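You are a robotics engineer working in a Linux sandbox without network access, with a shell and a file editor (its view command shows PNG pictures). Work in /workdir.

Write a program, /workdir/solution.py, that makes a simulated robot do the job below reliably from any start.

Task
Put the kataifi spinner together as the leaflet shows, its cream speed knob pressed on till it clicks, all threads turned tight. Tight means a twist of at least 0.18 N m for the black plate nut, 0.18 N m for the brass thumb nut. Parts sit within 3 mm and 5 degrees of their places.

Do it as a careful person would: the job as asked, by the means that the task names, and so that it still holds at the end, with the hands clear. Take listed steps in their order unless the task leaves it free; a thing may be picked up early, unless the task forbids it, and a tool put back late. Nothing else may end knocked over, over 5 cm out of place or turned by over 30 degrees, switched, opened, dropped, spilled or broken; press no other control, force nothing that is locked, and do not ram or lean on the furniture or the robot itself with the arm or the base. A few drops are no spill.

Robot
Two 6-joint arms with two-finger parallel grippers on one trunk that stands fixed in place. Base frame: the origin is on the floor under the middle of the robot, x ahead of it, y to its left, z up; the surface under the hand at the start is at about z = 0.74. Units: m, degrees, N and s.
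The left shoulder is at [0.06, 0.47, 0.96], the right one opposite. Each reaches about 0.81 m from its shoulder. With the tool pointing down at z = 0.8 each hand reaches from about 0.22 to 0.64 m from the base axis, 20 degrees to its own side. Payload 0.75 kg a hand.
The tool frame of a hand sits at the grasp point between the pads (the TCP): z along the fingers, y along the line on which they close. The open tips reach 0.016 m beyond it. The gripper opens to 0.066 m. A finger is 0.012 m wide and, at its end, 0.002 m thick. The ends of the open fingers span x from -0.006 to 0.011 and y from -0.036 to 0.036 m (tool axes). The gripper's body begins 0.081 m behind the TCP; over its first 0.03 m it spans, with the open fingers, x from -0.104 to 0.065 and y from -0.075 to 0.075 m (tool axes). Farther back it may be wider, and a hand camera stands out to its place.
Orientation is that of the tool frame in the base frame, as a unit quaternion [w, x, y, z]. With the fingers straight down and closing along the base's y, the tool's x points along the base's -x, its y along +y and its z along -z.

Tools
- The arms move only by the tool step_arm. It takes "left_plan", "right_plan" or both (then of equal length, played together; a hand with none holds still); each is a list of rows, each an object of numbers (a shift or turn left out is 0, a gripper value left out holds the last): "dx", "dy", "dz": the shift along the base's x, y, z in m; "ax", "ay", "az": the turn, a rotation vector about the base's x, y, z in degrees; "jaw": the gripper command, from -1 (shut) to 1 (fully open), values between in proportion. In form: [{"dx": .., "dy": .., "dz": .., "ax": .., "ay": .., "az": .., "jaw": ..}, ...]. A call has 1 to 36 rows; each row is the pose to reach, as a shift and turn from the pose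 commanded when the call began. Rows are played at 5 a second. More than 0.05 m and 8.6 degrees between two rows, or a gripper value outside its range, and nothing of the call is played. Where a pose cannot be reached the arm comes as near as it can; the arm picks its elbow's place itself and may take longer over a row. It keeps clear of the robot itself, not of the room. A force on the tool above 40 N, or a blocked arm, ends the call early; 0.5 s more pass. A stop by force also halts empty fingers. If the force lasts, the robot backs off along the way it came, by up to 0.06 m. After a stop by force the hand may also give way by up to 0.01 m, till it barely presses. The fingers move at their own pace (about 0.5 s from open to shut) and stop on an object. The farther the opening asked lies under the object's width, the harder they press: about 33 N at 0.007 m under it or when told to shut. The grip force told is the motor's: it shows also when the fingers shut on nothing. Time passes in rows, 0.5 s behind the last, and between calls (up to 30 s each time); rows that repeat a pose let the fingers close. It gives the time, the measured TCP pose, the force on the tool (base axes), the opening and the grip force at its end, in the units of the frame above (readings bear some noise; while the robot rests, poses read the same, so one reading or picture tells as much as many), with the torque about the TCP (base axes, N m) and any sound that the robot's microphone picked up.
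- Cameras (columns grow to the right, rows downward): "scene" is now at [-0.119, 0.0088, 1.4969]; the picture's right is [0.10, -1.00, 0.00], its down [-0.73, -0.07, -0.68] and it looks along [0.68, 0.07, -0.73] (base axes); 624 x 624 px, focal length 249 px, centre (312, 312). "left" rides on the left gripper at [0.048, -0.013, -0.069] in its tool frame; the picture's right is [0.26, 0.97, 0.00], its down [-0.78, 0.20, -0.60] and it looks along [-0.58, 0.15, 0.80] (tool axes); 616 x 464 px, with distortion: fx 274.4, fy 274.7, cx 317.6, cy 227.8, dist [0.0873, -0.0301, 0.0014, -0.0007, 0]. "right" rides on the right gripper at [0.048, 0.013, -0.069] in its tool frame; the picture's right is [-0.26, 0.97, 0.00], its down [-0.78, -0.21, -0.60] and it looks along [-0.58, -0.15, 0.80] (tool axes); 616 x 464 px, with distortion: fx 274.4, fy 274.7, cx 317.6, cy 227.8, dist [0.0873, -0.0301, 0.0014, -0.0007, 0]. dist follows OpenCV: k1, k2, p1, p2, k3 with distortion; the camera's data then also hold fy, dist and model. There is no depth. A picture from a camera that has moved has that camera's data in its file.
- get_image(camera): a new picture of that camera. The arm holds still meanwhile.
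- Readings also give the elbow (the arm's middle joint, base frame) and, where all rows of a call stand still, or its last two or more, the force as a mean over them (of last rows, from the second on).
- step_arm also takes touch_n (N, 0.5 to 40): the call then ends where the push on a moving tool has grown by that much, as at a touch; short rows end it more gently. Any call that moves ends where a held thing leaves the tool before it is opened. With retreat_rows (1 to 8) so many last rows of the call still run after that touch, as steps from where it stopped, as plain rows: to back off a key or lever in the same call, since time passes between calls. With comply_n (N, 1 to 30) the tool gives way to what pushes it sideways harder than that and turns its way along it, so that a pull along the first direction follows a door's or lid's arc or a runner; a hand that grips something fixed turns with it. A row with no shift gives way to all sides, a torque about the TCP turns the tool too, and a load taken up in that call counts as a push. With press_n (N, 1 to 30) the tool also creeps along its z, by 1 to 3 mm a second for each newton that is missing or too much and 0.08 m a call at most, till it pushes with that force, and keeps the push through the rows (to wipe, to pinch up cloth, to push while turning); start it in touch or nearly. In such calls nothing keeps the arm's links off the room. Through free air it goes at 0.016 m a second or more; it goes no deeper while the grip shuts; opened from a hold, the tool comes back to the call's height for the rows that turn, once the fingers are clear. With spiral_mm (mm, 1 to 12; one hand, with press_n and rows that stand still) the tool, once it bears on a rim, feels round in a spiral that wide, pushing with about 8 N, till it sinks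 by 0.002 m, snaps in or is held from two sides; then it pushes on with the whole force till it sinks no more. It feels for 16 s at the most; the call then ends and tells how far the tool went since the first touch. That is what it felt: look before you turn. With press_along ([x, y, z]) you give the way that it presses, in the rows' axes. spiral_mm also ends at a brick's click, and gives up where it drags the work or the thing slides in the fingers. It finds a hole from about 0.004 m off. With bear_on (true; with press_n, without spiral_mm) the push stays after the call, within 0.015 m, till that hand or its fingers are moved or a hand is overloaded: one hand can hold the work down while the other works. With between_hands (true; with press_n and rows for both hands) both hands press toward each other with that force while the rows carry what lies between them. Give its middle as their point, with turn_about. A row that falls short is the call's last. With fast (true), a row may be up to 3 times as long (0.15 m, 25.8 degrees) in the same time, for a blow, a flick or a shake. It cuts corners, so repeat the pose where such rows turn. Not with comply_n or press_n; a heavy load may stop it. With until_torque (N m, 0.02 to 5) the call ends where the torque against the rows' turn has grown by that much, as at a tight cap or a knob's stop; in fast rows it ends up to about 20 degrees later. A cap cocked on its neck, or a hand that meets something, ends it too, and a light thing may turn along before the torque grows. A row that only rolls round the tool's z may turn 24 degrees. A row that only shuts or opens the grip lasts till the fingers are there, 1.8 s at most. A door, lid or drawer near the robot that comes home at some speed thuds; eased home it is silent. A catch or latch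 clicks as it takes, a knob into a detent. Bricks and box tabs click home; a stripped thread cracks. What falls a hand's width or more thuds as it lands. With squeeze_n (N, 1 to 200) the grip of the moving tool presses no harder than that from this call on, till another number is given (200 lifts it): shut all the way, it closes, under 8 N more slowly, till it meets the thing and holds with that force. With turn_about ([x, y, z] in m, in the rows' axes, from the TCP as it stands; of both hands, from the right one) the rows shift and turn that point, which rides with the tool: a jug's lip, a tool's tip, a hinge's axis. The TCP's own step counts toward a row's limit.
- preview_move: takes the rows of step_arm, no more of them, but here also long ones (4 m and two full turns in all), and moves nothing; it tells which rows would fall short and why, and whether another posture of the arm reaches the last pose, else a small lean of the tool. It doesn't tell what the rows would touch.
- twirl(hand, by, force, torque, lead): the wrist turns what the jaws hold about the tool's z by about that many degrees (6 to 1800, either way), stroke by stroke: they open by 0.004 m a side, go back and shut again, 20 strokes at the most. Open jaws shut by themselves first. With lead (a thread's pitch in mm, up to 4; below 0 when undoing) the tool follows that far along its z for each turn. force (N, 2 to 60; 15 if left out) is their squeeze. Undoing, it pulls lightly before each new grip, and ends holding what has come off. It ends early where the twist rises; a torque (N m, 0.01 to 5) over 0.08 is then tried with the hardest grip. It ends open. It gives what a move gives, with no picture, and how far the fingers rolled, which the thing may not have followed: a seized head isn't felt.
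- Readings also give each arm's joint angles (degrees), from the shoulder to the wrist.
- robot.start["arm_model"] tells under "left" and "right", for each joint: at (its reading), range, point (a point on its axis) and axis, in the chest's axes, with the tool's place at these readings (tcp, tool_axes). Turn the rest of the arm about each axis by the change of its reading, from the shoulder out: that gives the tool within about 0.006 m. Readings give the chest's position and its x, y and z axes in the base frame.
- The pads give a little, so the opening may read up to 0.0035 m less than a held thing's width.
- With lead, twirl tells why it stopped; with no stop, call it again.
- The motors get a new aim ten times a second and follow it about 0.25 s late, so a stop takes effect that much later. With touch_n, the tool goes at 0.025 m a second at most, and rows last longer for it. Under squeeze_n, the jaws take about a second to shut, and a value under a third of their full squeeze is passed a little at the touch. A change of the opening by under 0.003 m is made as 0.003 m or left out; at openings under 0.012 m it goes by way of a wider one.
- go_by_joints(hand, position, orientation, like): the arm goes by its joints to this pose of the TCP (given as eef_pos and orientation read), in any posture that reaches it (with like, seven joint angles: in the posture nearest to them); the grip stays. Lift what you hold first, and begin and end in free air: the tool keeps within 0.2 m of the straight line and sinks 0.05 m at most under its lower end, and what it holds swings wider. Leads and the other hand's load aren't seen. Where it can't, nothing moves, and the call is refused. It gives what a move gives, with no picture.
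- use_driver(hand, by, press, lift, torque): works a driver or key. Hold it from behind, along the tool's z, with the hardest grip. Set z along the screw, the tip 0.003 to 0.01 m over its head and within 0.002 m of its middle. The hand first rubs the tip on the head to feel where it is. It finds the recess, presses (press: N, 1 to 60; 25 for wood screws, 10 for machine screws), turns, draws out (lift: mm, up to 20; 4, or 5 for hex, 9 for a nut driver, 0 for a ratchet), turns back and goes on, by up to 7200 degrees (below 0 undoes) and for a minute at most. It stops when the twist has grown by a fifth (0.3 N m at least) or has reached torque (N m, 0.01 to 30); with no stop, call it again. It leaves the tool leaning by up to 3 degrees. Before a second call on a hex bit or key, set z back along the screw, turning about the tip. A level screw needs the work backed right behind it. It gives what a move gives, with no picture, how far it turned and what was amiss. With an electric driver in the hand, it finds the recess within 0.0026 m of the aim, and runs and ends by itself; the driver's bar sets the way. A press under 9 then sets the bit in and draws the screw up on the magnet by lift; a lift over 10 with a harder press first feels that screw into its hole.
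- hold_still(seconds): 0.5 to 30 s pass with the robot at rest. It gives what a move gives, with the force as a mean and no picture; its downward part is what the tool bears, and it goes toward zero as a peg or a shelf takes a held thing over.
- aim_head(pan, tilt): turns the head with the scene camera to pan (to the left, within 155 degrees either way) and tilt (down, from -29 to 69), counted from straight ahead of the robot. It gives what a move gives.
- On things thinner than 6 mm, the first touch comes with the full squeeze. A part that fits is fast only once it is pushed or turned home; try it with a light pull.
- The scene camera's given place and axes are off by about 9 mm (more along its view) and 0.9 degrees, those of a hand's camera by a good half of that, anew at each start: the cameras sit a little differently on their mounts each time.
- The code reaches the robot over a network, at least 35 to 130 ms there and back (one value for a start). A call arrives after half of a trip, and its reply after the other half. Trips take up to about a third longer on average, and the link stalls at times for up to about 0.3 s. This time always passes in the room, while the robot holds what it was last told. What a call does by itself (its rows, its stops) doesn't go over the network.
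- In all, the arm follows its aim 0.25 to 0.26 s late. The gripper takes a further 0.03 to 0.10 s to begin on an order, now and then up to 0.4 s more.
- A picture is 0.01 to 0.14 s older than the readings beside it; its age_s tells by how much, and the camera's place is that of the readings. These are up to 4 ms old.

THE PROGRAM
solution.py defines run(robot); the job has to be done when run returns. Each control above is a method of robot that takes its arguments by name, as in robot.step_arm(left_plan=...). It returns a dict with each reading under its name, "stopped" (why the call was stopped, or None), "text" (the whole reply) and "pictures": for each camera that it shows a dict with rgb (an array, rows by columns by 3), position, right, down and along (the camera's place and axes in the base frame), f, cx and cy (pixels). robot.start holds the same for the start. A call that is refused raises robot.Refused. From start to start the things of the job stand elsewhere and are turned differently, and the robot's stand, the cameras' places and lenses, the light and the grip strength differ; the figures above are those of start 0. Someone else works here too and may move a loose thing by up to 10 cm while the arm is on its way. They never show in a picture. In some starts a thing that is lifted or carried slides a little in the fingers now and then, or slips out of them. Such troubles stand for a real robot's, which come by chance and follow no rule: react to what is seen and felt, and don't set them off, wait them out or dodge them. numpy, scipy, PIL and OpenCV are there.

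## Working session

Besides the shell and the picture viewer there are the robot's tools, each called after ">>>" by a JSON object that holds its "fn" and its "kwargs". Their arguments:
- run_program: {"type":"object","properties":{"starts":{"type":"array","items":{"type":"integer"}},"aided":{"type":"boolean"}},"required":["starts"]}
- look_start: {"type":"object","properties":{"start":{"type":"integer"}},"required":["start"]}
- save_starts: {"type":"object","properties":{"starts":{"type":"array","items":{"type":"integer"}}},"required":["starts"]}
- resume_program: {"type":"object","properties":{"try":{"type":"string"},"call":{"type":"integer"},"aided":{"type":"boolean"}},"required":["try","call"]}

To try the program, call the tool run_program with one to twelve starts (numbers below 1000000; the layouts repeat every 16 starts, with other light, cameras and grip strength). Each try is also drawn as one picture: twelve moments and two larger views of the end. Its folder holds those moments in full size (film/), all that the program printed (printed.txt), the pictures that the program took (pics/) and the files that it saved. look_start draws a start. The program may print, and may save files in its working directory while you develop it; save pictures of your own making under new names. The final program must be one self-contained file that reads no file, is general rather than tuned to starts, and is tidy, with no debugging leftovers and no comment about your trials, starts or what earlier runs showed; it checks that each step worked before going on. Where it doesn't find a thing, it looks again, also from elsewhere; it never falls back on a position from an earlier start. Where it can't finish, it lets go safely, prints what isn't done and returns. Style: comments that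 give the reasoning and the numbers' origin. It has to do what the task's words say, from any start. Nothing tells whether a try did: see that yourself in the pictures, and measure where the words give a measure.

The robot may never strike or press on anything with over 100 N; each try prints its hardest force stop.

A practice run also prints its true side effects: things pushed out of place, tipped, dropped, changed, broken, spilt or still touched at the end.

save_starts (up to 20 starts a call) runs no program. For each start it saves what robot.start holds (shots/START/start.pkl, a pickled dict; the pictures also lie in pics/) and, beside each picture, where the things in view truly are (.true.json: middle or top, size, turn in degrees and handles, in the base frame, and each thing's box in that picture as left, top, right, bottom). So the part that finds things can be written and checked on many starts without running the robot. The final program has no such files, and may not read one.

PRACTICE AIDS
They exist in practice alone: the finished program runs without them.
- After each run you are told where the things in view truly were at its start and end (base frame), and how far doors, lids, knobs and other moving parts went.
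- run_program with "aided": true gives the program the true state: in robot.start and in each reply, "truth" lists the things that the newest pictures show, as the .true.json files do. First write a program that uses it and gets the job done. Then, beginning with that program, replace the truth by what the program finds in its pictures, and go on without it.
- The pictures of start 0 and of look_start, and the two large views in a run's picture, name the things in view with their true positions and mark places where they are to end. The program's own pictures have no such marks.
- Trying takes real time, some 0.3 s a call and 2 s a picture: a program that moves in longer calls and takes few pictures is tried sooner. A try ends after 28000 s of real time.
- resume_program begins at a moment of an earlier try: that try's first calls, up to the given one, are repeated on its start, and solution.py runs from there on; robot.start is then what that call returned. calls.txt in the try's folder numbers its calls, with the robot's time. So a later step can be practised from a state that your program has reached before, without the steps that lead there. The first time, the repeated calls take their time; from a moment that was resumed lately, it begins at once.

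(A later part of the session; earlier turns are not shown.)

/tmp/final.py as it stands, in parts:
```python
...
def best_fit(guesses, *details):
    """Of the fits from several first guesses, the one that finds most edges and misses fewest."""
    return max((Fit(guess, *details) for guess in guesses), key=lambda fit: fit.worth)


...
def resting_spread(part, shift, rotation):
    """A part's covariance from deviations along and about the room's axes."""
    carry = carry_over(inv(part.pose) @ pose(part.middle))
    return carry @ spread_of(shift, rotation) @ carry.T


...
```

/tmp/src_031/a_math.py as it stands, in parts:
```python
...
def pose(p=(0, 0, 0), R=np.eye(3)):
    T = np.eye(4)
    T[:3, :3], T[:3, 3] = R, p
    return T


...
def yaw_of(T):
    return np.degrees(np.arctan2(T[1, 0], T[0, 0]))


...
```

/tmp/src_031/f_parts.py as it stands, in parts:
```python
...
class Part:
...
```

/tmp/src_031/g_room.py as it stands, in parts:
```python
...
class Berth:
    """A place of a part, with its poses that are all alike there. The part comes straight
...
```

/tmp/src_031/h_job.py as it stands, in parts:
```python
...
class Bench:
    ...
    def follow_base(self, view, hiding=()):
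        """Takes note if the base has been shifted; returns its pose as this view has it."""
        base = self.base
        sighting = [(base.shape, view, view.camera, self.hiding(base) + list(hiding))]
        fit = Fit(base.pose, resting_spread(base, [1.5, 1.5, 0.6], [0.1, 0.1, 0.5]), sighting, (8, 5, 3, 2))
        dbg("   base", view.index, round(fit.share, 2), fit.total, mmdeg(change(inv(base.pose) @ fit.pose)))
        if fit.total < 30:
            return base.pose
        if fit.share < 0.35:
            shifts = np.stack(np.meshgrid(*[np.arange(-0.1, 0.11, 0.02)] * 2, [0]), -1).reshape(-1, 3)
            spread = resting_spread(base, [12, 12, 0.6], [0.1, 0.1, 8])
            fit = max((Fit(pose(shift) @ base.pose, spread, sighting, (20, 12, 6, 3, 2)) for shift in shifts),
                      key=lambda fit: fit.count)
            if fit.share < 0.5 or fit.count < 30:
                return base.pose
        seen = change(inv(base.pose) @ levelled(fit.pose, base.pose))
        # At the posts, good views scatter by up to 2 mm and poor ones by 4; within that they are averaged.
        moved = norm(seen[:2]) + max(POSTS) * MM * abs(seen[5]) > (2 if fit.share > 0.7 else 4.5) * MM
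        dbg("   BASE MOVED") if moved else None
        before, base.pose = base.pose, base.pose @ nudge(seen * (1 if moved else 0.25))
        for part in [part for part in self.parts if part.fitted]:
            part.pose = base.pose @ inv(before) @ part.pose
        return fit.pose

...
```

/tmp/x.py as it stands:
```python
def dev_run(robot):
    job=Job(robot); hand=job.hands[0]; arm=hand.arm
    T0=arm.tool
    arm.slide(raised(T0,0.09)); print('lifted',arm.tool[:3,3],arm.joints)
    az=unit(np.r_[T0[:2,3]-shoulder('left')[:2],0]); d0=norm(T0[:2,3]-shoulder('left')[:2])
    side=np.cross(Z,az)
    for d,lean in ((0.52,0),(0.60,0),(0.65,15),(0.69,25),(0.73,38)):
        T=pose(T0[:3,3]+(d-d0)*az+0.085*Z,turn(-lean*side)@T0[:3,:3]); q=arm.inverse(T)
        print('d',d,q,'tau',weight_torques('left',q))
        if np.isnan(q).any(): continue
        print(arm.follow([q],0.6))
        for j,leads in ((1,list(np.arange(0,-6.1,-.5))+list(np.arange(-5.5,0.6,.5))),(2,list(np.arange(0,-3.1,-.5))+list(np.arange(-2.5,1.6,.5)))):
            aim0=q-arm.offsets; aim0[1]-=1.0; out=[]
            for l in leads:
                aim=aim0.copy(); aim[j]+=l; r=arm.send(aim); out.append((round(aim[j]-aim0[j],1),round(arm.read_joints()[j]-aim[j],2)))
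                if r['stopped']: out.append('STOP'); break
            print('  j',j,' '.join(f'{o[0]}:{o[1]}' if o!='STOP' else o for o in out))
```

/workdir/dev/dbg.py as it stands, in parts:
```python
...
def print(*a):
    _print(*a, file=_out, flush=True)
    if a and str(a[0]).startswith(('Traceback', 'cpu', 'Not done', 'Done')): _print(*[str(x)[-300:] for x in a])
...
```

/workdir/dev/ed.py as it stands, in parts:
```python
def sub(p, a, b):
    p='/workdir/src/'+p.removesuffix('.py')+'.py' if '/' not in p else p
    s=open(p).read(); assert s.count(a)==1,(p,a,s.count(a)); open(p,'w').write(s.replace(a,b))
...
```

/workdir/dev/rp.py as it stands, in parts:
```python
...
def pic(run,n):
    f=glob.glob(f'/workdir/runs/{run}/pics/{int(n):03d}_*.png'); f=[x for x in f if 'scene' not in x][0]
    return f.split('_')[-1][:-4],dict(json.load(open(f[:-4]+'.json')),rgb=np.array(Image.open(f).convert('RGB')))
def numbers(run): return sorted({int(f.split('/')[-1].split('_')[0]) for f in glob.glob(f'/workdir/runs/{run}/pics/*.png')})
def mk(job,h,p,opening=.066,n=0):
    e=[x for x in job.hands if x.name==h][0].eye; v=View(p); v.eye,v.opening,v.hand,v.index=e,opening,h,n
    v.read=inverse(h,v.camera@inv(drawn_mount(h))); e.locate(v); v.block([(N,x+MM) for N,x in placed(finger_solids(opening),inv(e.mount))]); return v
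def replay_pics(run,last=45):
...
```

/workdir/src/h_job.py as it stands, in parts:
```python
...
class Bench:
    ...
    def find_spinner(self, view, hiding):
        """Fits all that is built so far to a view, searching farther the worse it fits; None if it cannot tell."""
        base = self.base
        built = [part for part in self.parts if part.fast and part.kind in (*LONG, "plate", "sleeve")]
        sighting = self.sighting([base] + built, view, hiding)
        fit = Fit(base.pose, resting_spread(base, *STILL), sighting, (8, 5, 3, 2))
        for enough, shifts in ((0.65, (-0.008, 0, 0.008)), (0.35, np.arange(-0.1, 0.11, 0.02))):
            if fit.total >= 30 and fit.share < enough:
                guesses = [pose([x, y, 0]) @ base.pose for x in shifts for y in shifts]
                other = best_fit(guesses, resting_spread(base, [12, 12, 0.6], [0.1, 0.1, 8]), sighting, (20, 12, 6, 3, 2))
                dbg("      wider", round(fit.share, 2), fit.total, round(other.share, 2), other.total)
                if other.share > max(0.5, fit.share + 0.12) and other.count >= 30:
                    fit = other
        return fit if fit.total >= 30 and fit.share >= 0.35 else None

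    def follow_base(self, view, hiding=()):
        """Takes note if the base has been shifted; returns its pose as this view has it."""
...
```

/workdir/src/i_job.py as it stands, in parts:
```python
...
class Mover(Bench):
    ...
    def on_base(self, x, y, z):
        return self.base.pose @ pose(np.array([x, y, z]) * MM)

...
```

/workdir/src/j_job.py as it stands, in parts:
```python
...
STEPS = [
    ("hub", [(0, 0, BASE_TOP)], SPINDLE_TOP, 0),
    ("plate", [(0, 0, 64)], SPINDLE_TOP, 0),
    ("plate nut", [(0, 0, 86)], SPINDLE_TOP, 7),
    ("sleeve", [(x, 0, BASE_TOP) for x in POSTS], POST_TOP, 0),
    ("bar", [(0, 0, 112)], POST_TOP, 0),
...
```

```bash
cd /workdir/dev; cat t27.py; echo ------; cat rp.py; echo -----; cat dry.py
```

```text
from rp import *
import S as _S
run='031_start94'; _S.QUIET=True; job=replay_pics(run); _S.QUIET=False
print(job.base.pose[:3,3],yaw_of(job.base.pose),[p.kind for p in job.parts])
job.parts=[job.base]
for kind,seats,entry,proud in STEPS[:7]:
    for s in seats:
        p=Part(kind,job.on_base(*s)); p.berth=Berth(kind,p.pose,.01,seat=s); job.parts.append(p)
pickle.dump((job.base.pose,[(h.arm.offsets,h.arm.root,h.eye.mount,h.eye.wood) for h in job.hands]),open('/tmp/j94.pkl','wb'))
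for n in ():
    v=mk(job,*pic(run,n),n=n); b=job.base.pose; T=job.follow_base(v); print(n,(T[:2,3]*1000).round(1),round(yaw_of(T),2))
print('---'); b0=job.base.pose
for n in (1402,):
    v=mk(job,*pic(run,n),n=n); T=job.follow_base(v); print(n,None if T is None else ((T[:2,3]*1000).round(1),round(yaw_of(T),2)))
p=Part('thumb nut',job.on_base(140,0,136)); p.berth=Berth('thumb nut',p.pose,.015,seat=(140,0,136)); job.parts.append(p)
for lo,hi in ((1528,1590),(1595,1670),(1730,1788),(1788,1875)):
    V=[mk(job,*pic(run,n),n=n) for n in numbers(run) if lo<=n<hi]; known=list(job.parts); m=job.missing
    job.missing=lambda k:m(k) if k=='thumb nut' else 0
    job.find_fallen(V); print(lo,hi,[(p.kind,(apply(inv(job.base.pose),p.middle)/MM).round(),round(angle(p.pose[:3,2],Z))) for p in job.parts[len(known):]]); job.parts=known; del job.missing
------
"""offline replay of a final-build run from its pics: job,view = replay_pics(run)"""
import S as _S
from S import *
from PIL import Image
G=vars(_S); G['truth']=lambda p:''
def dbg(*a,**k):
    if a and not _S.QUIET: print(*a)
G['dbg']=dbg
def pic(run,n):
    f=glob.glob(f'/workdir/runs/{run}/pics/{int(n):03d}_*.png'); f=[x for x in f if 'scene' not in x][0]
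    return f.split('_')[-1][:-4],dict(json.load(open(f[:-4]+'.json')),rgb=np.array(Image.open(f).convert('RGB')))
def numbers(run): return sorted({int(f.split('/')[-1].split('_')[0]) for f in glob.glob(f'/workdir/runs/{run}/pics/*.png')})
def mk(job,h,p,opening=.066,n=0):
    e=[x for x in job.hands if x.name==h][0].eye; v=View(p); v.eye,v.opening,v.hand,v.index=e,opening,h,n
    v.read=inverse(h,v.camera@inv(drawn_mount(h))); e.locate(v); v.block([(N,x+MM) for N,x in placed(finger_solids(opening),inv(e.mount))]); return v
def replay_pics(run,last=45):
    d=f'/workdir/runs/{run}/pics/'; P=lambda n:dict(json.load(open(d+n+'.json')),rgb=np.array(Image.open(d+n+'.png').convert('RGB')))
    job=Job.__new__(Job); job.link=None; job.hands=[Hand(None,x) for x in SIDE]; job.rng=np.random.default_rng(0); job.lost=[]; job.rack_home=None; job.surveyed=False
    N=[n for n in numbers(run) if n>0]; scene=View(P('000_scene')); guess=inv(scene.camera)@flat(.5,0,TABLE,-90)
    seen=scene.camera@cover_teal(scene,guess,spread_of([100,50,1],[.1,.1,8]),job.rng); job.base=Part('base',flat(*seen[:2,3],TABLE,yaw_of(seen))); job.parts=[job.base]
    for hand,n in zip(job.hands,N[:2]): assert hand.eye.find_mount([mk(job,hand.name,P('000_'+hand.name)),mk(job,*pic(run,n),.04)])
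    job.calibration=Calibration([h.eye for h in job.hands]); job.calibration.add_thing(job.base); views=[]; k=2
    for hand in job.hands:
        found=t=0
        while found<6 and t<10:
            h,p=pic(run,N[k]); assert h==hand.name; k+=1; t+=1; views.append(mk(job,h,p,n=N[k-1])); found+=job.calibration.add_base_view(views[-1],job.rng)
        hand.eye.wood=wood_in(views[-t:])
    job.calibration.refine(views,(8,4),[BASE_BOX]); job.calibration.refine(views,(3,2))
    job.calibrate=lambda:views
    job.scan=lambda vs,*a:vs.extend(mk(job,*pic(run,n),n=n) for n in N[k:k+12])
    job.survey(); return job
-----
"""kinematic dry run of the whole job on the surveyed layouts: dry.py [-v] index..."""
import S as _S, traceback
from S import *
import t3
G=vars(_S); VERB='-v' in sys.argv; OUT=[]
def dbg(*a,**k):
    if a and VERB and not str(a[0]).startswith('  '): print(*a)
    if a and a[0] in('TROUBLE',): OUT.append(f'<{str(a[1])[:60]} {a[2][-100:]}>')
    if a and a[0]=='pick': OUT.append(a[1][:2]+a[2][0].upper())
    if a and a[0]=='press_home': OUT.append(f'press:{a[1]}{a[2]}/{a[4]}')
    if a and a[0] in('shove','tighten'): OUT.append(f'{a[0]}:{a[2][0].upper()}{a[3]:g}')
G['dbg']=dbg; G['truth']=lambda p:''
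class F:
    def __init__(s,guess,*a): s.pose,s.share,s.count,s.total=guess,.9,50,55
G["shows_bore"]=lambda p,v:p.fallen; F.worth=0; G["Fit"]=F; G['best_fit']=lambda g,*a:F(g[len(g)//2]); G['fit_part']=lambda part,*a,**k:F(part.pose); G['square_turn']=lambda p,v:yaw_of(p.pose)
Arm.aim_for=lambda s,q,way:q
class V: index=0
def look(s,picture=None):
    v=V(); v.tool=s.arm.tool; v.camera=v.tool@s.mount; return v
Eye.look=look
class L:
    def __init__(s): s.q={h:PARKED*(MIRROR if h=='right' else 1)*1. for h in SIDE}; s.o={h:.066 for h in SIDE}; s.g={h:0 for h in SIDE}; s.t=0; s.strokes=0; s.upd(); s.job=None
    def upd(s):
        r={}
        for h in SIDE:
            T=forward(h,s.q[h]); g=SIDE[h]; r[h+'_eef_pos']=T[:3,3]; r[h+'_orientation']=np.roll(Rotation.from_matrix(T[:3,:3]).as_quat(),1)
            r[h+'_joint angles']=np.insert(s.q[h]*[-g,1,1,-g,1,-g],2,0); r[h+'_opening']=s.o[h]; r[h+'_grip_force']=s.g[h]; r[h+'_force']=r[h+'_torque']=[0,0,0]
        s.readings=r
    def goto(s,h,T):
        q=inverse(h,T); assert not np.isnan(q).any(),'unreachable'; s.q[h]=q
    def call(s,name,**k):
        text,stop='',None; s.t+=.8
        if name=='go_by_joints': s.goto(k['hand'],pose(k['position'],Rotation.from_quat(np.roll(k['orientation'],-1)).as_matrix()))
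        for hand in s.job.hands:
            h=hand.name
            if h+'_plan' not in k: continue
            C=P=forward(h,s.q[h]); rows=k[h+'_plan']; m=3 if k.get('fast') else 1; assert 1<=len(rows)<=36
            if 'until_torque' in k:
                s.strokes+=1
                if s.strokes>3: rows,stop=rows[:1],'the torque grew'
                if s.strokes>5: s.strokes=0
            for r in rows:
                T=pose(C[:3,3]+[r.get(x,0) for x in('dx','dy','dz')],turn([r.get(x,0) for x in('ax','ay','az')])@C[:3,:3]); s.t+=.2
                assert norm((T-P)[:3,3])<=.05*m and norm(turn_vector(T[:3,:3]@P[:3,:3].T))<=8.6*m,'long row'; P=T; s.goto(h,T)
                if 'jaw' in r:
                    s.o[h]=(r['jaw']+1)/2*FULL_OPENING; s.g[h]=0
                    if r['jaw']==-1:
                        s.g[h]=30; s.o[h]=s.width*MM-.001 if min(norm(p.middle-T[:3,3]) for p in s.job.parts[1:])<.05 and s.width else 0
            if 'press_n' in k and 'until_torque' not in k:
                if hand.held: s.goto(h,raised(T,-min(.08,(T@hand.in_hand-s.job.aim)[2,3]))); s.t+=4
                else: s.heard=['snap']
        s.upd(); return dict(s.readings,stopped=stop,text=text)
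_plan=Mover.plan; _tight=Job.tighten; _ph=Job.press_home; L.width=0
def plan(s,*a):
    p=_plan(s,*a); s.link.width=p.width or s.link.width; return p
def tight(s,nut): s.link.width=HOLDS[nut.kind][0]; return _tight(s,nut)
def ph(s,k): s.link.width=0; return _ph(s,k)
Mover.plan,Job.tighten,Job.press_home=plan,tight,ph
_lower=Mover.lower
def lower(s,hand,berth,place,sp): s.aim=raised(place,berth.proud); return _lower(s,hand,berth,place,sp)
Mover.lower=lower
_shove=Mover.shove
def shove(s,part):
    _shove(s,part); part.pose=pose(s.shift-3*MM*unit(s.shift))@part.pose; s.parts.append(part); s.lost=[]
_pusher=Mover.pusher
def pusher(s,part,shift): s.shift=shift; return _pusher(s,part,shift)
Mover.pusher=pusher
Mover.shove=shove; L.last=0
Bench.rack_home=None
Mover.search=lambda s,**k:None; G['_tb']=traceback
src=open('dbg.py').read(); exec(src[src.index('def restore'):src.index('def snap(')],G)
def job_at(run,call):
    D=pickle.load(open(f'/workdir/runs/{run}/log.pkl','rb')); st=[s for s in D['snaps'] if s[0]<=call][-1][2]
    job=Job.__new__(Job); job.link=L(); job.link.job=job; job.hands=[Hand(job.link,x) for x in SIDE]; job.rng=np.random.default_rng(0); G['restore'](job,st)
    job.hands=[Hand(job.link,x) for x in SIDE]; job.lost=[]; job.failures=0; return job
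for n in [a for a in sys.argv[1:] if a!='-v' and __name__=='__main__']:
    if ':' in n: r=n; job=job_at(n.split(':')[0],int(n.split(':')[1]))
    else: r=SURVEYS[int(n)]; job=t3.offline(r); job.link=L(); job.link.job=job; job.hands=[Hand(job.link,x) for x in SIDE]; job.lost=[]
    OUT.clear(); t0=time.time()
    try:
        for step in [st for st in STEPS if job.loose(st[0]) or any(p.kind==st[0] and not p.fast for p in job.parts)]:
            have=sum(p.kind==step[0] for p in job.parts); job.do_step((step[0],step[1] if have==len(step[1]) else step[1][:have])+step[2:]); OUT.append('|')
        job.stand_down()
    except Exception: OUT.append(traceback.format_exc()[-700:])
    print(n,r[9:],' '.join(OUT),f'sim {job.link.t:.0f} cpu {time.time()-t0:.0f}',flush=True)
```

```bash
cd /workdir; python dev/final.py /tmp/x.py; cat dev/final.py; cat dev/t30.py; cat dev/t31.py
```

```text
UNDEFINED self top
unused globals {'run'}
unused in by_the_shank {'seats'}
unread attrs set()
2715 lines; >120: 1 max 122
"""builds the final solution.py (no dbg lines) and checks names"""
import glob,re,ast,builtins,sys,symtable
src=''.join(open(f).read() for f in sorted(glob.glob('/workdir/src/[a-z]_*.py')))
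src=''.join(l for l in src.splitlines(True) if not l.lstrip().startswith('dbg('))
src=re.sub(r'\n+(# -{76}\n# )',lambda m:'\n\n\n'+m.group(1),src)
assert 'dbg' not in src
out=sys.argv[1] if len(sys.argv)>1 else '/workdir/solution.py'
open(out,'w').write(src)
tree=ast.parse(src); top=symtable.symtable(src,'s','exec')
defined={s.get_name() for s in top.get_symbols() if s.is_assigned() or s.is_imported() or s.is_namespace()}
used=set()
def walk(t):
    for s in t.get_symbols():
        if s.is_global() and s.is_referenced():
            used.add(s.get_name())
            if s.get_name() not in defined and not hasattr(builtins,s.get_name()): print('UNDEFINED',s.get_name(),t.get_name())
    for c in t.get_children(): walk(c)
walk(top); print('unused globals',defined-used)
for f in ast.walk(tree):
    if isinstance(f,ast.FunctionDef):
        st={n.id for n in ast.walk(f) if isinstance(n,ast.Name) and isinstance(n.ctx,ast.Store)}|{a.arg for a in f.args.args}
        ld={n.id for n in ast.walk(f) if isinstance(n,ast.Name) and isinstance(n.ctx,ast.Load)}
        if st-ld-{'_','self'}: print('unused in',f.name,st-ld-{'_','self'})
attrs={n.attr for n in ast.walk(tree) if isinstance(n,ast.Attribute) and isinstance(n.ctx,ast.Load)}
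for c in ast.walk(tree):
    if isinstance(c,ast.ClassDef):
        for f in c.body:
            if isinstance(f,ast.FunctionDef) and f.name not in attrs and f.name!='__init__': print('unused method',f.name)
print('unread attrs',{n.attr for n in ast.walk(tree) if isinstance(n,ast.Attribute) and isinstance(n.ctx,ast.Store)}-attrs)
L=src.splitlines(); print(len(L),'lines; >120:',sum(len(l)>120 for l in L),'max',max(map(len,L)))
import sys; A0=sys.argv[1:]
from t29 import *
import t29,copy
rng=np.random.default_rng(1)
for run in A0:
    for job,v,hid,label,sh,tot in cases(run):
        if not any(p.fast and p.kind=='bar' for p in job.parts) or (label=='after nozzle' and rng.random()<.6): continue
        P0=[p.pose for p in job.parts]; b0=job.base.pose; out=[]
        for k in range(3):
            d=np.eye(4) if k==0 else b0@flat(*rng.normal(0,(4 if k==1 else 25)*MM,2),0,rng.normal(0,1.5*k))@inv(b0)
            if k==2 and rng.random()<.8: out.append('0 0'); continue
            for p,T in zip(job.parts,P0): p.pose=d@T if p.fitted or p is job.base else T
            e0=at_posts(inv(b0)@job.base.pose); t0=time.time(); job.follow_base(v,hid); out.append(f'{e0:.1f} {at_posts(inv(b0)@job.base.pose):.1f}')
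        print(run[4:],v.index,label.replace(' ','_'),int(bool(hid)),*out,flush=True)
import numpy as np,collections
D=collections.defaultdict(list)
for l in open('/tmp/b.txt'):
    w=l.split(); D[w[2]+w[3]].append([float(x) for x in w[4:]])
    if float(w[5])>2 or (float(w[7])>max(float(w[6])+1,4)): print(l.strip())
np.set_printoptions(suppress=True,precision=2,linewidth=170)
for k,v in sorted(D.items()):
    v=np.array(v); b=v[:,2]>5; c=v[:,4]>0
    print(f'{k:18}',len(v),'still',np.percentile(v[:,1],[50,90,100]),'small: fixed',(v[b,3]<3.2).sum(),'of',b.sum(),'big: fixed',(v[c,5]<3.2).sum(),'of',c.sum())
```

```bash
cd /workdir/dev; export OMP_NUM_THREADS=1; cat > t32.py <<'EOF'
from rp import *
import S as _S
run='031_start94'; _S.QUIET=True; job=replay_pics(run); _S.QUIET=False
print(job.base.pose[:3,3],yaw_of(job.base.pose),[p.kind for p in job.parts])
job.parts=[job.base]
for kind,seats,entry,proud in STEPS[:7]:
    for s in seats:
        p=Part(kind,job.on_base(*s)); p.berth=Berth(kind,p.pose,.01,seat=s); p.fast=True; job.parts.append(p)
print([n for n in numbers(run) if 1100<n<1420])
P0=[p.pose for p in job.parts]
for n in [n for n in numbers(run) if 1225<n<1260]+[1402]:
    for p,T in zip(job.parts,P0): p.pose=T
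    v=mk(job,*pic(run,n),n=n); b=job.base.pose; job.follow_base(v); T=job.base.pose; print(n,(T[:2,3]*1000).round(1),round(yaw_of(T),2))
EOF
time python t32.py; grep -n -i "base" ../runs/031_start94/printed.txt | head; ls ../runs/031_start94
```

```text
[0.5  0.05 0.74] -90.17143102815538 ['base', 'rack', 'plate', 'bar', 'hopper', 'lid', 'hub', 'plate nut', 'knob', 'thumb nut', 'thumb nut', 'nozzle', 'nozzle']
[1106, 1231, 1235, 1238, 1241, 1244, 1247, 1250, 1252, 1257, 1259, 1262, 1265, 1268, 1271, 1274, 1277, 1280, 1282, 1287, 1290, 1293, 1296, 1299, 1302, 1305, 1309, 1312, 1316, 1324, 1327, 1341, 1345, 1352, 1356, 1366, 1371, 1383, 1385, 1389, 1395, 1402, 1405, 1409, 1417]
   base 1231 0.04 27 [ 0. -0. -0.  0.  0. -0.]
      wider 0.13 142 0.72 145
   BASE MOVED [ 3.8 -3.7  0.   0.   0.  -2.4]
1231 [499.5  46.4] -92.55
   base 1235 0.09 32 [-1.   1.   0.1 -0.  -0.   0.2]
      wider 0.3 199 0.67 196
   BASE MOVED [ 3.5 -3.8  0.   0.   0.  -2.1]
1235 [499.3  46.7] -92.28
   base 1238 0.48 27 [ 1.1  1.2 -0.2 -0.  -0.   0.4]
      wider 0.38 268 0.69 261
   BASE MOVED [ 3.2 -3.9  0.   0.   0.  -2.2]
1238 [499.3  47. ] -92.34
   base 1241 0.45 31 [ 0.6  1.1 -0.2  0.  -0.   0.4]
      wider 0.35 280 0.62 285
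   BASE MOVED [ 3.3 -4.1  0.   0.   0.  -2.2]
1241 [499.   46.9] -92.33
   base 1244 0.07 29 [ 0.8  0.1  0.   0.  -0.  -0.1]
      wider 0.22 45 0.5 46
      wider 0.22 45 0.49 45
1244 [503.2  50.2] -90.17
   base 1247 0.0 0 [0. 0. 0. 0. 0. 0.]
      wider 0.16 44 0.59 37
      wider 0.16 44 0.65 40
1247 [503.2  50.2] -90.17
   base 1250 0.37 30 [ 0.6  0.5  0.1 -0.  -0.   0.3]
      wider 0.19 118 0.65 119
   BASE MOVED [ 4.2 -3.7  0.   0.   0.  -2. ]
1250 [499.5  46. ] -92.18
   base 1252 0.4 5 [ 0.2 -0.1 -0.  -0.  -0.   0. ]
1252 [503.2  50.2] -90.17
   base 1257 0.16 38 [ 3.   0.  -0.   0.  -0.  -0.1]
      wider 0.14 133 0.65 127
   BASE MOVED [ 3.1 -7.3  0.   0.   0.  -2.2]
1257 [495.8  47.1] -92.38
   base 1259 0.13 38 [ 3.2  0.   0.1  0.  -0.  -0.1]
      wider 0.17 130 0.64 127
   BASE MOVED [ 3.3 -7.3  0.   0.   0.  -2.2]
1259 [495.9  46.9] -92.41
   base 1402 0.36 25 [ 1.5  1.4 -0.2  0.  -0.  -0.3]
      wider 0.35 144 0.66 139
   BASE MOVED [ 4.2 -4.7  0.   0.   0.  -2.5]
1402 [498.5  46. ] -92.65
calls.txt
film
film.png
pics
printed.txt
solution.py
real	0m30.536s
user	0m30.156s
sys	0m0.240s
```

```bash
cd /workdir/dev; export OMP_NUM_THREADS=1; cat > e7.py <<'EOF'
from ed import *
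sub('h_job.py','''                other = best_fit(guesses, resting_spread(base, [12, 12, 0.6], [0.1, 0.1, 8]), sighting, (20, 12, 6, 3, 2))
''','''                spread = resting_spread(base, [12, 12, 0.6], [0.1, 0.1, 8])
                other = best_fit(guesses, spread, sighting, (20, 12, 6, 3, 2))
''')
EOF
cat ed.py; python e7.py; cd ..; python dev/final.py /tmp/x.py; sh dev/build.sh dev/dbg.py >/dev/null 2>&1; cp /tmp/final_031.py solution.py; cd dev; cat S.py; (python dry.py 2 & python dry.py 7; wait)
```

```text
def sub(p, a, b):
    p='/workdir/src/'+p.removesuffix('.py')+'.py' if '/' not in p else p
    s=open(p).read(); assert s.count(a)==1,(p,a,s.count(a)); open(p,'w').write(s.replace(a,b))
def cut(p, a, b, new):
    p='/workdir/src/'+p.removesuffix('.py')+'.py' if '/' not in p else p
    s=open(p).read(); assert s.count(a)==1,(p,a,s.count(a)); i=s.index(a); j=s.index(b,i) if b else len(s); open(p,'w').write(s[:i]+new+s[j:])
UNDEFINED self top
unused globals {'run'}
unused in by_the_shank {'seats'}
unread attrs set()
2716 lines; >120: 0 max 120
import glob,pickle,json,sys,time
for _f in sorted(glob.glob('/workdir/src/[a-z]_*.py')): exec(compile(open(_f).read(),_f,'exec'))
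QUIET=False
def dbg(*a,**k):
    if a and not QUIET: print(*a)
def mmdeg(x): return (np.asarray(x)*[1000,1000,1000,57.3,57.3,57.3]).round(1)
from scipy.optimize import least_squares
BASE=SHAPES['base']
from sheet import sheet,plot
np.set_printoptions(suppress=True,linewidth=170,precision=2)
def draw(im,view,shape,T,col=(255,0,255),k=1,hiding=(),origin=(0,0)):
    P,_,_,sh,_=shape.outline(inv(T)[:3,3]); U=apply(T,P); U=U[sh&(U[:,2]>.015)&(norm(U[:,:2])<1.5*U[:,2])]
    U=U[~crosses(np.zeros(3),U,placed(shape.solids,T)+list(hiding),.8*MM)]
    dots(im,view.pixels(U),col,k,origin)
def dots(im,px,col=(255,0,255),k=1,origin=(0,0)):
    for p in px:
        if np.abs(p).max()<3000: cv2.circle(im,tuple((((p-origin+.5)*k-.5)*16).astype(int).tolist()),int(12*max(1,k*.4)),col,-1,cv2.LINE_AA,4)
def bright(view,g=.8): return (255*(view.image.clip(0,255)/255)**g).astype(np.uint8)
class FakeLink:
    def __init__(s,r): s.readings=r
def load(run,final=True):
    L=pickle.load(open(f'/workdir/runs/{run}/log.pkl','rb'))
    import os
    if os.path.exists(f'/workdir/runs/{run}/cal.pkl'):
        c=pickle.load(open(f'/workdir/runs/{run}/cal.pkl','rb')); L['base']=c.pop('base'); L['arms']=c
    def view(i):
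        d=L['views'][i]; rgb=cv2.imdecode(np.frombuffer(d['png'],np.uint8),1); v=View(dict(d['meta'],rgb=rgb)); off,root,M=L['arms'][d['hand']]
        v.hand=d['hand']; v.opening=d['opening']; v.read=d['read']; v.tool=root@forward(v.hand,d['read']+off); v.mount=M; v.camera=v.tool@M; v.index=i
        v.block([(N,e+MM) for N,e in placed(finger_solids(v.opening),inv(M))]); return v
    L['wood']=dict(L.get('woods',{}))
    def view2(i):
        v=view(i)
        if v.hand not in L['wood']: L['wood'][v.hand]=wood_of([view(j) for j in range(4,min(20,len(L['views']))) if L['views'][j]['hand']==v.hand],L['base'])
        v.wood=L['wood'][v.hand]; return v
    L['view']=view2; return L
SURVEYS=sorted(p.split('/')[-1] for p in glob.glob('/workdir/runs/01[12]_*'))
KIND={'spinner base':'base','black drive hub':'hub','copper hot plate':'plate','spacer sleeve':'sleeve','brass nozzle':'nozzle','nozzle bar':'bar','white batter hopper':'hopper','hopper lid':'lid','black plate nut':'plate nut','brass thumb nut':'thumb nut','cream speed knob':'knob'}
def truths(L,upto=None):
    """things seen in any call, with 'T': rough pose of the foot in my calibrated frame"""
    seen=[]
    for t in [L['truth0']]+[c[2].get('truth') for c in L['calls'][:upto]]:
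        for o in (t if isinstance(t,list) else []):
            if 'centre' in o and not any(s['name']==o['name'] and norm(np.subtract(s['centre'],o['centre']))<.004 for s in seen): seen.append(dict(o))
    b=[o for o in seen if o['name']=='spinner base'][0]; yb=b['yaw']
    if abs(wrap(yb-yaw_of(L['base'])))>90: yb+=180
    M=L['base']@inv(flat(*b['centre'][:2],TABLE,yb))
    for o in seen: o['kind']=KIND.get(o['name'],o['name']); o['T']=M@flat(*o['centre'][:2],o['foot_top_z'][0],o['yaw']); o['p']=apply(M,o['centre'])
    return seen
def crop(v,p,half=.035,n=96):
    c=v.pixels(apply(inv(v.camera),p)); r=half*v.K[0,0]/apply(inv(v.camera),p)[2]
    g=np.linspace(-r,r,n); return v.sample(v.image,np.stack(np.meshgrid(c[0]+g,c[1]+g),-1)).clip(0,255).astype(np.uint8)
def best_view(V,p):
    def s(v):
        U=apply(inv(v.camera),p); px=v.pixels(U[None])
        ok=U[2]>.02 and v.free(px+np.array([[0,0],[25,0],[-25,0],[0,25],[0,-25]])).all()
        return norm(U)+(0 if ok else 9)
    return min(V,key=s)
def wood_of(V,base):
    cs=[]
    for v in V:
        px=v.grid(8).reshape(-1,2); d=v.rays(px)@v.camera[:3,:3].T; P=v.camera[:3,3]+d*((TABLE-v.camera[2,3])/np.minimum(d[:,2],-1e-3))[:,None]
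        b=P-base[:3,3]; ok=v.free(px)&(b[:,0]>-.26)&(b[:,0]<.15)&(np.abs(b[:,1])<.5)
        c=np.stack(chroma(v.sample(v.image,px[ok])),-1); cs.append(c[(c[:,0]>-.05)&(c[:,1]<-.12)])
    return np.median(np.concatenate(cs),0)

def param_fit(build,p0,groups,iters=(8,5,3,2,2),vs=.5,free_rot=False):
    """groups: list of (pose guess, [views]); each group has x,y,yaw; each view a shift with prior vs mm"""
    p=np.array(p0,float); n=len(p); G=len(groups); nv=sum(len(g[1]) for g in groups); x=np.r_[p,np.zeros(3*G+3*nv)]
    def poses(x):
        out=[];j=n+3*G
        for g,(T,V) in enumerate(groups):
            a=x[n+3*g:n+3*g+3]; T=pose(T[:3,3]+[a[0]*MM,a[1]*MM,0],turn(a[2]*Z)@T[:3,:3])
            for v in V: out.append((v,inv(v.camera)@pose(x[j:j+3]*MM)@T)); j+=3
        return out
    for reach in iters:
        sh=build(*x[:n]); F=[v.find_edges(sh,T,reach) for v,T in poses(x)]; ne=len(sh.edges)
        def res(y):
            sh=build(*y[:n]); assert len(sh.edges)==ne
            r=[Fit.misses(sh,v,T,*f)[0]*np.sqrt(f[2])/.4 for (v,T),f in zip(poses(y),F)]
            return np.concatenate(r+[y[n+3*G:]/vs*2,y[n:n+3*G]/20,(y[:n]-p)/2])
        s=least_squares(res,x,loss='cauchy',f_scale=max(1,reach/2),diff_step=None,max_nfev=25); x=s.x
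    cov=np.linalg.inv(s.jac.T@s.jac); print('params',x[:n].round(2),'+-',np.sqrt(np.diag(cov))[:n].round(2),'med res px',(np.median(np.abs(s.fun))*.4).round(2))
    return build(*x[:n]),poses(x)
def overlay(v,shape,T,half,n=200,centre=None):
    p=apply(T,shape.skin.mean(0) if centre is None else centre); c=v.pixels(p); r=half*v.K[0,0]/p[2]; g=np.linspace(-r,r,n)
    im=v.sample(bright(v),np.stack(np.meshgrid(c[0]+g,c[1]+g),-1),cv2.INTER_CUBIC).copy()
    i,planes,w=v.find_edges(shape,T,2); px=v.pixels(apply(T,shape.outline(inv(T)[:3,3])[0][i])); px=(px-c+r)/(2*r)*(n-1)
    dots(im,px[w>0],(255,0,255)); dots(im,px[w==0],(0,255,255)); return im

def replay(run,st=None):
    """eyes with fresh arms + raw views of a survey run"""
    L=load(run); eyes={}
    for h in SIDE:
        e=Eye(Arm(None,h)); eyes[h]=e
    def mk(i):
        d=L['views'][i]; e=eyes[d['hand']]; v=View(dict(d['meta'],rgb=cv2.imdecode(np.frombuffer(d['png'],np.uint8),1))); v.eye,v.read,v.opening,v.hand,v.index=e,d['read'],d['opening'],d['hand'],i
        e.locate(v); v.block([(N,x+MM) for N,x in placed(finger_solids(v.opening),inv(e.mount))]); return v
    F=[mk(i) for i in range(4)]
    for h,e in eyes.items(): assert e.find_mount([v for v in F if v.hand==h])
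    return L,eyes,mk
7 22 huL huR | plL plR | plL plR tighten:R240 | slL slR | baR | noL noR noR noL raR noR noR raR | hoR | thR tighten:R240 thR tighten:L80 | liR | knR press:right0.6/15 | sim 1286 cpu 79
Trying again: found no way to move the nozzle.
2 5 huL | plL | plL tighten:R120 | slL slL slR | hoR baR | noL noR noL raL noL noR shove:R0.037 <found no way to move the nozzle > noL raL | hoR | thR tighten:R240 thR thL tighten:L240 | liR | knR knL press:left5.0/40 | sim 1372 cpu 103
```

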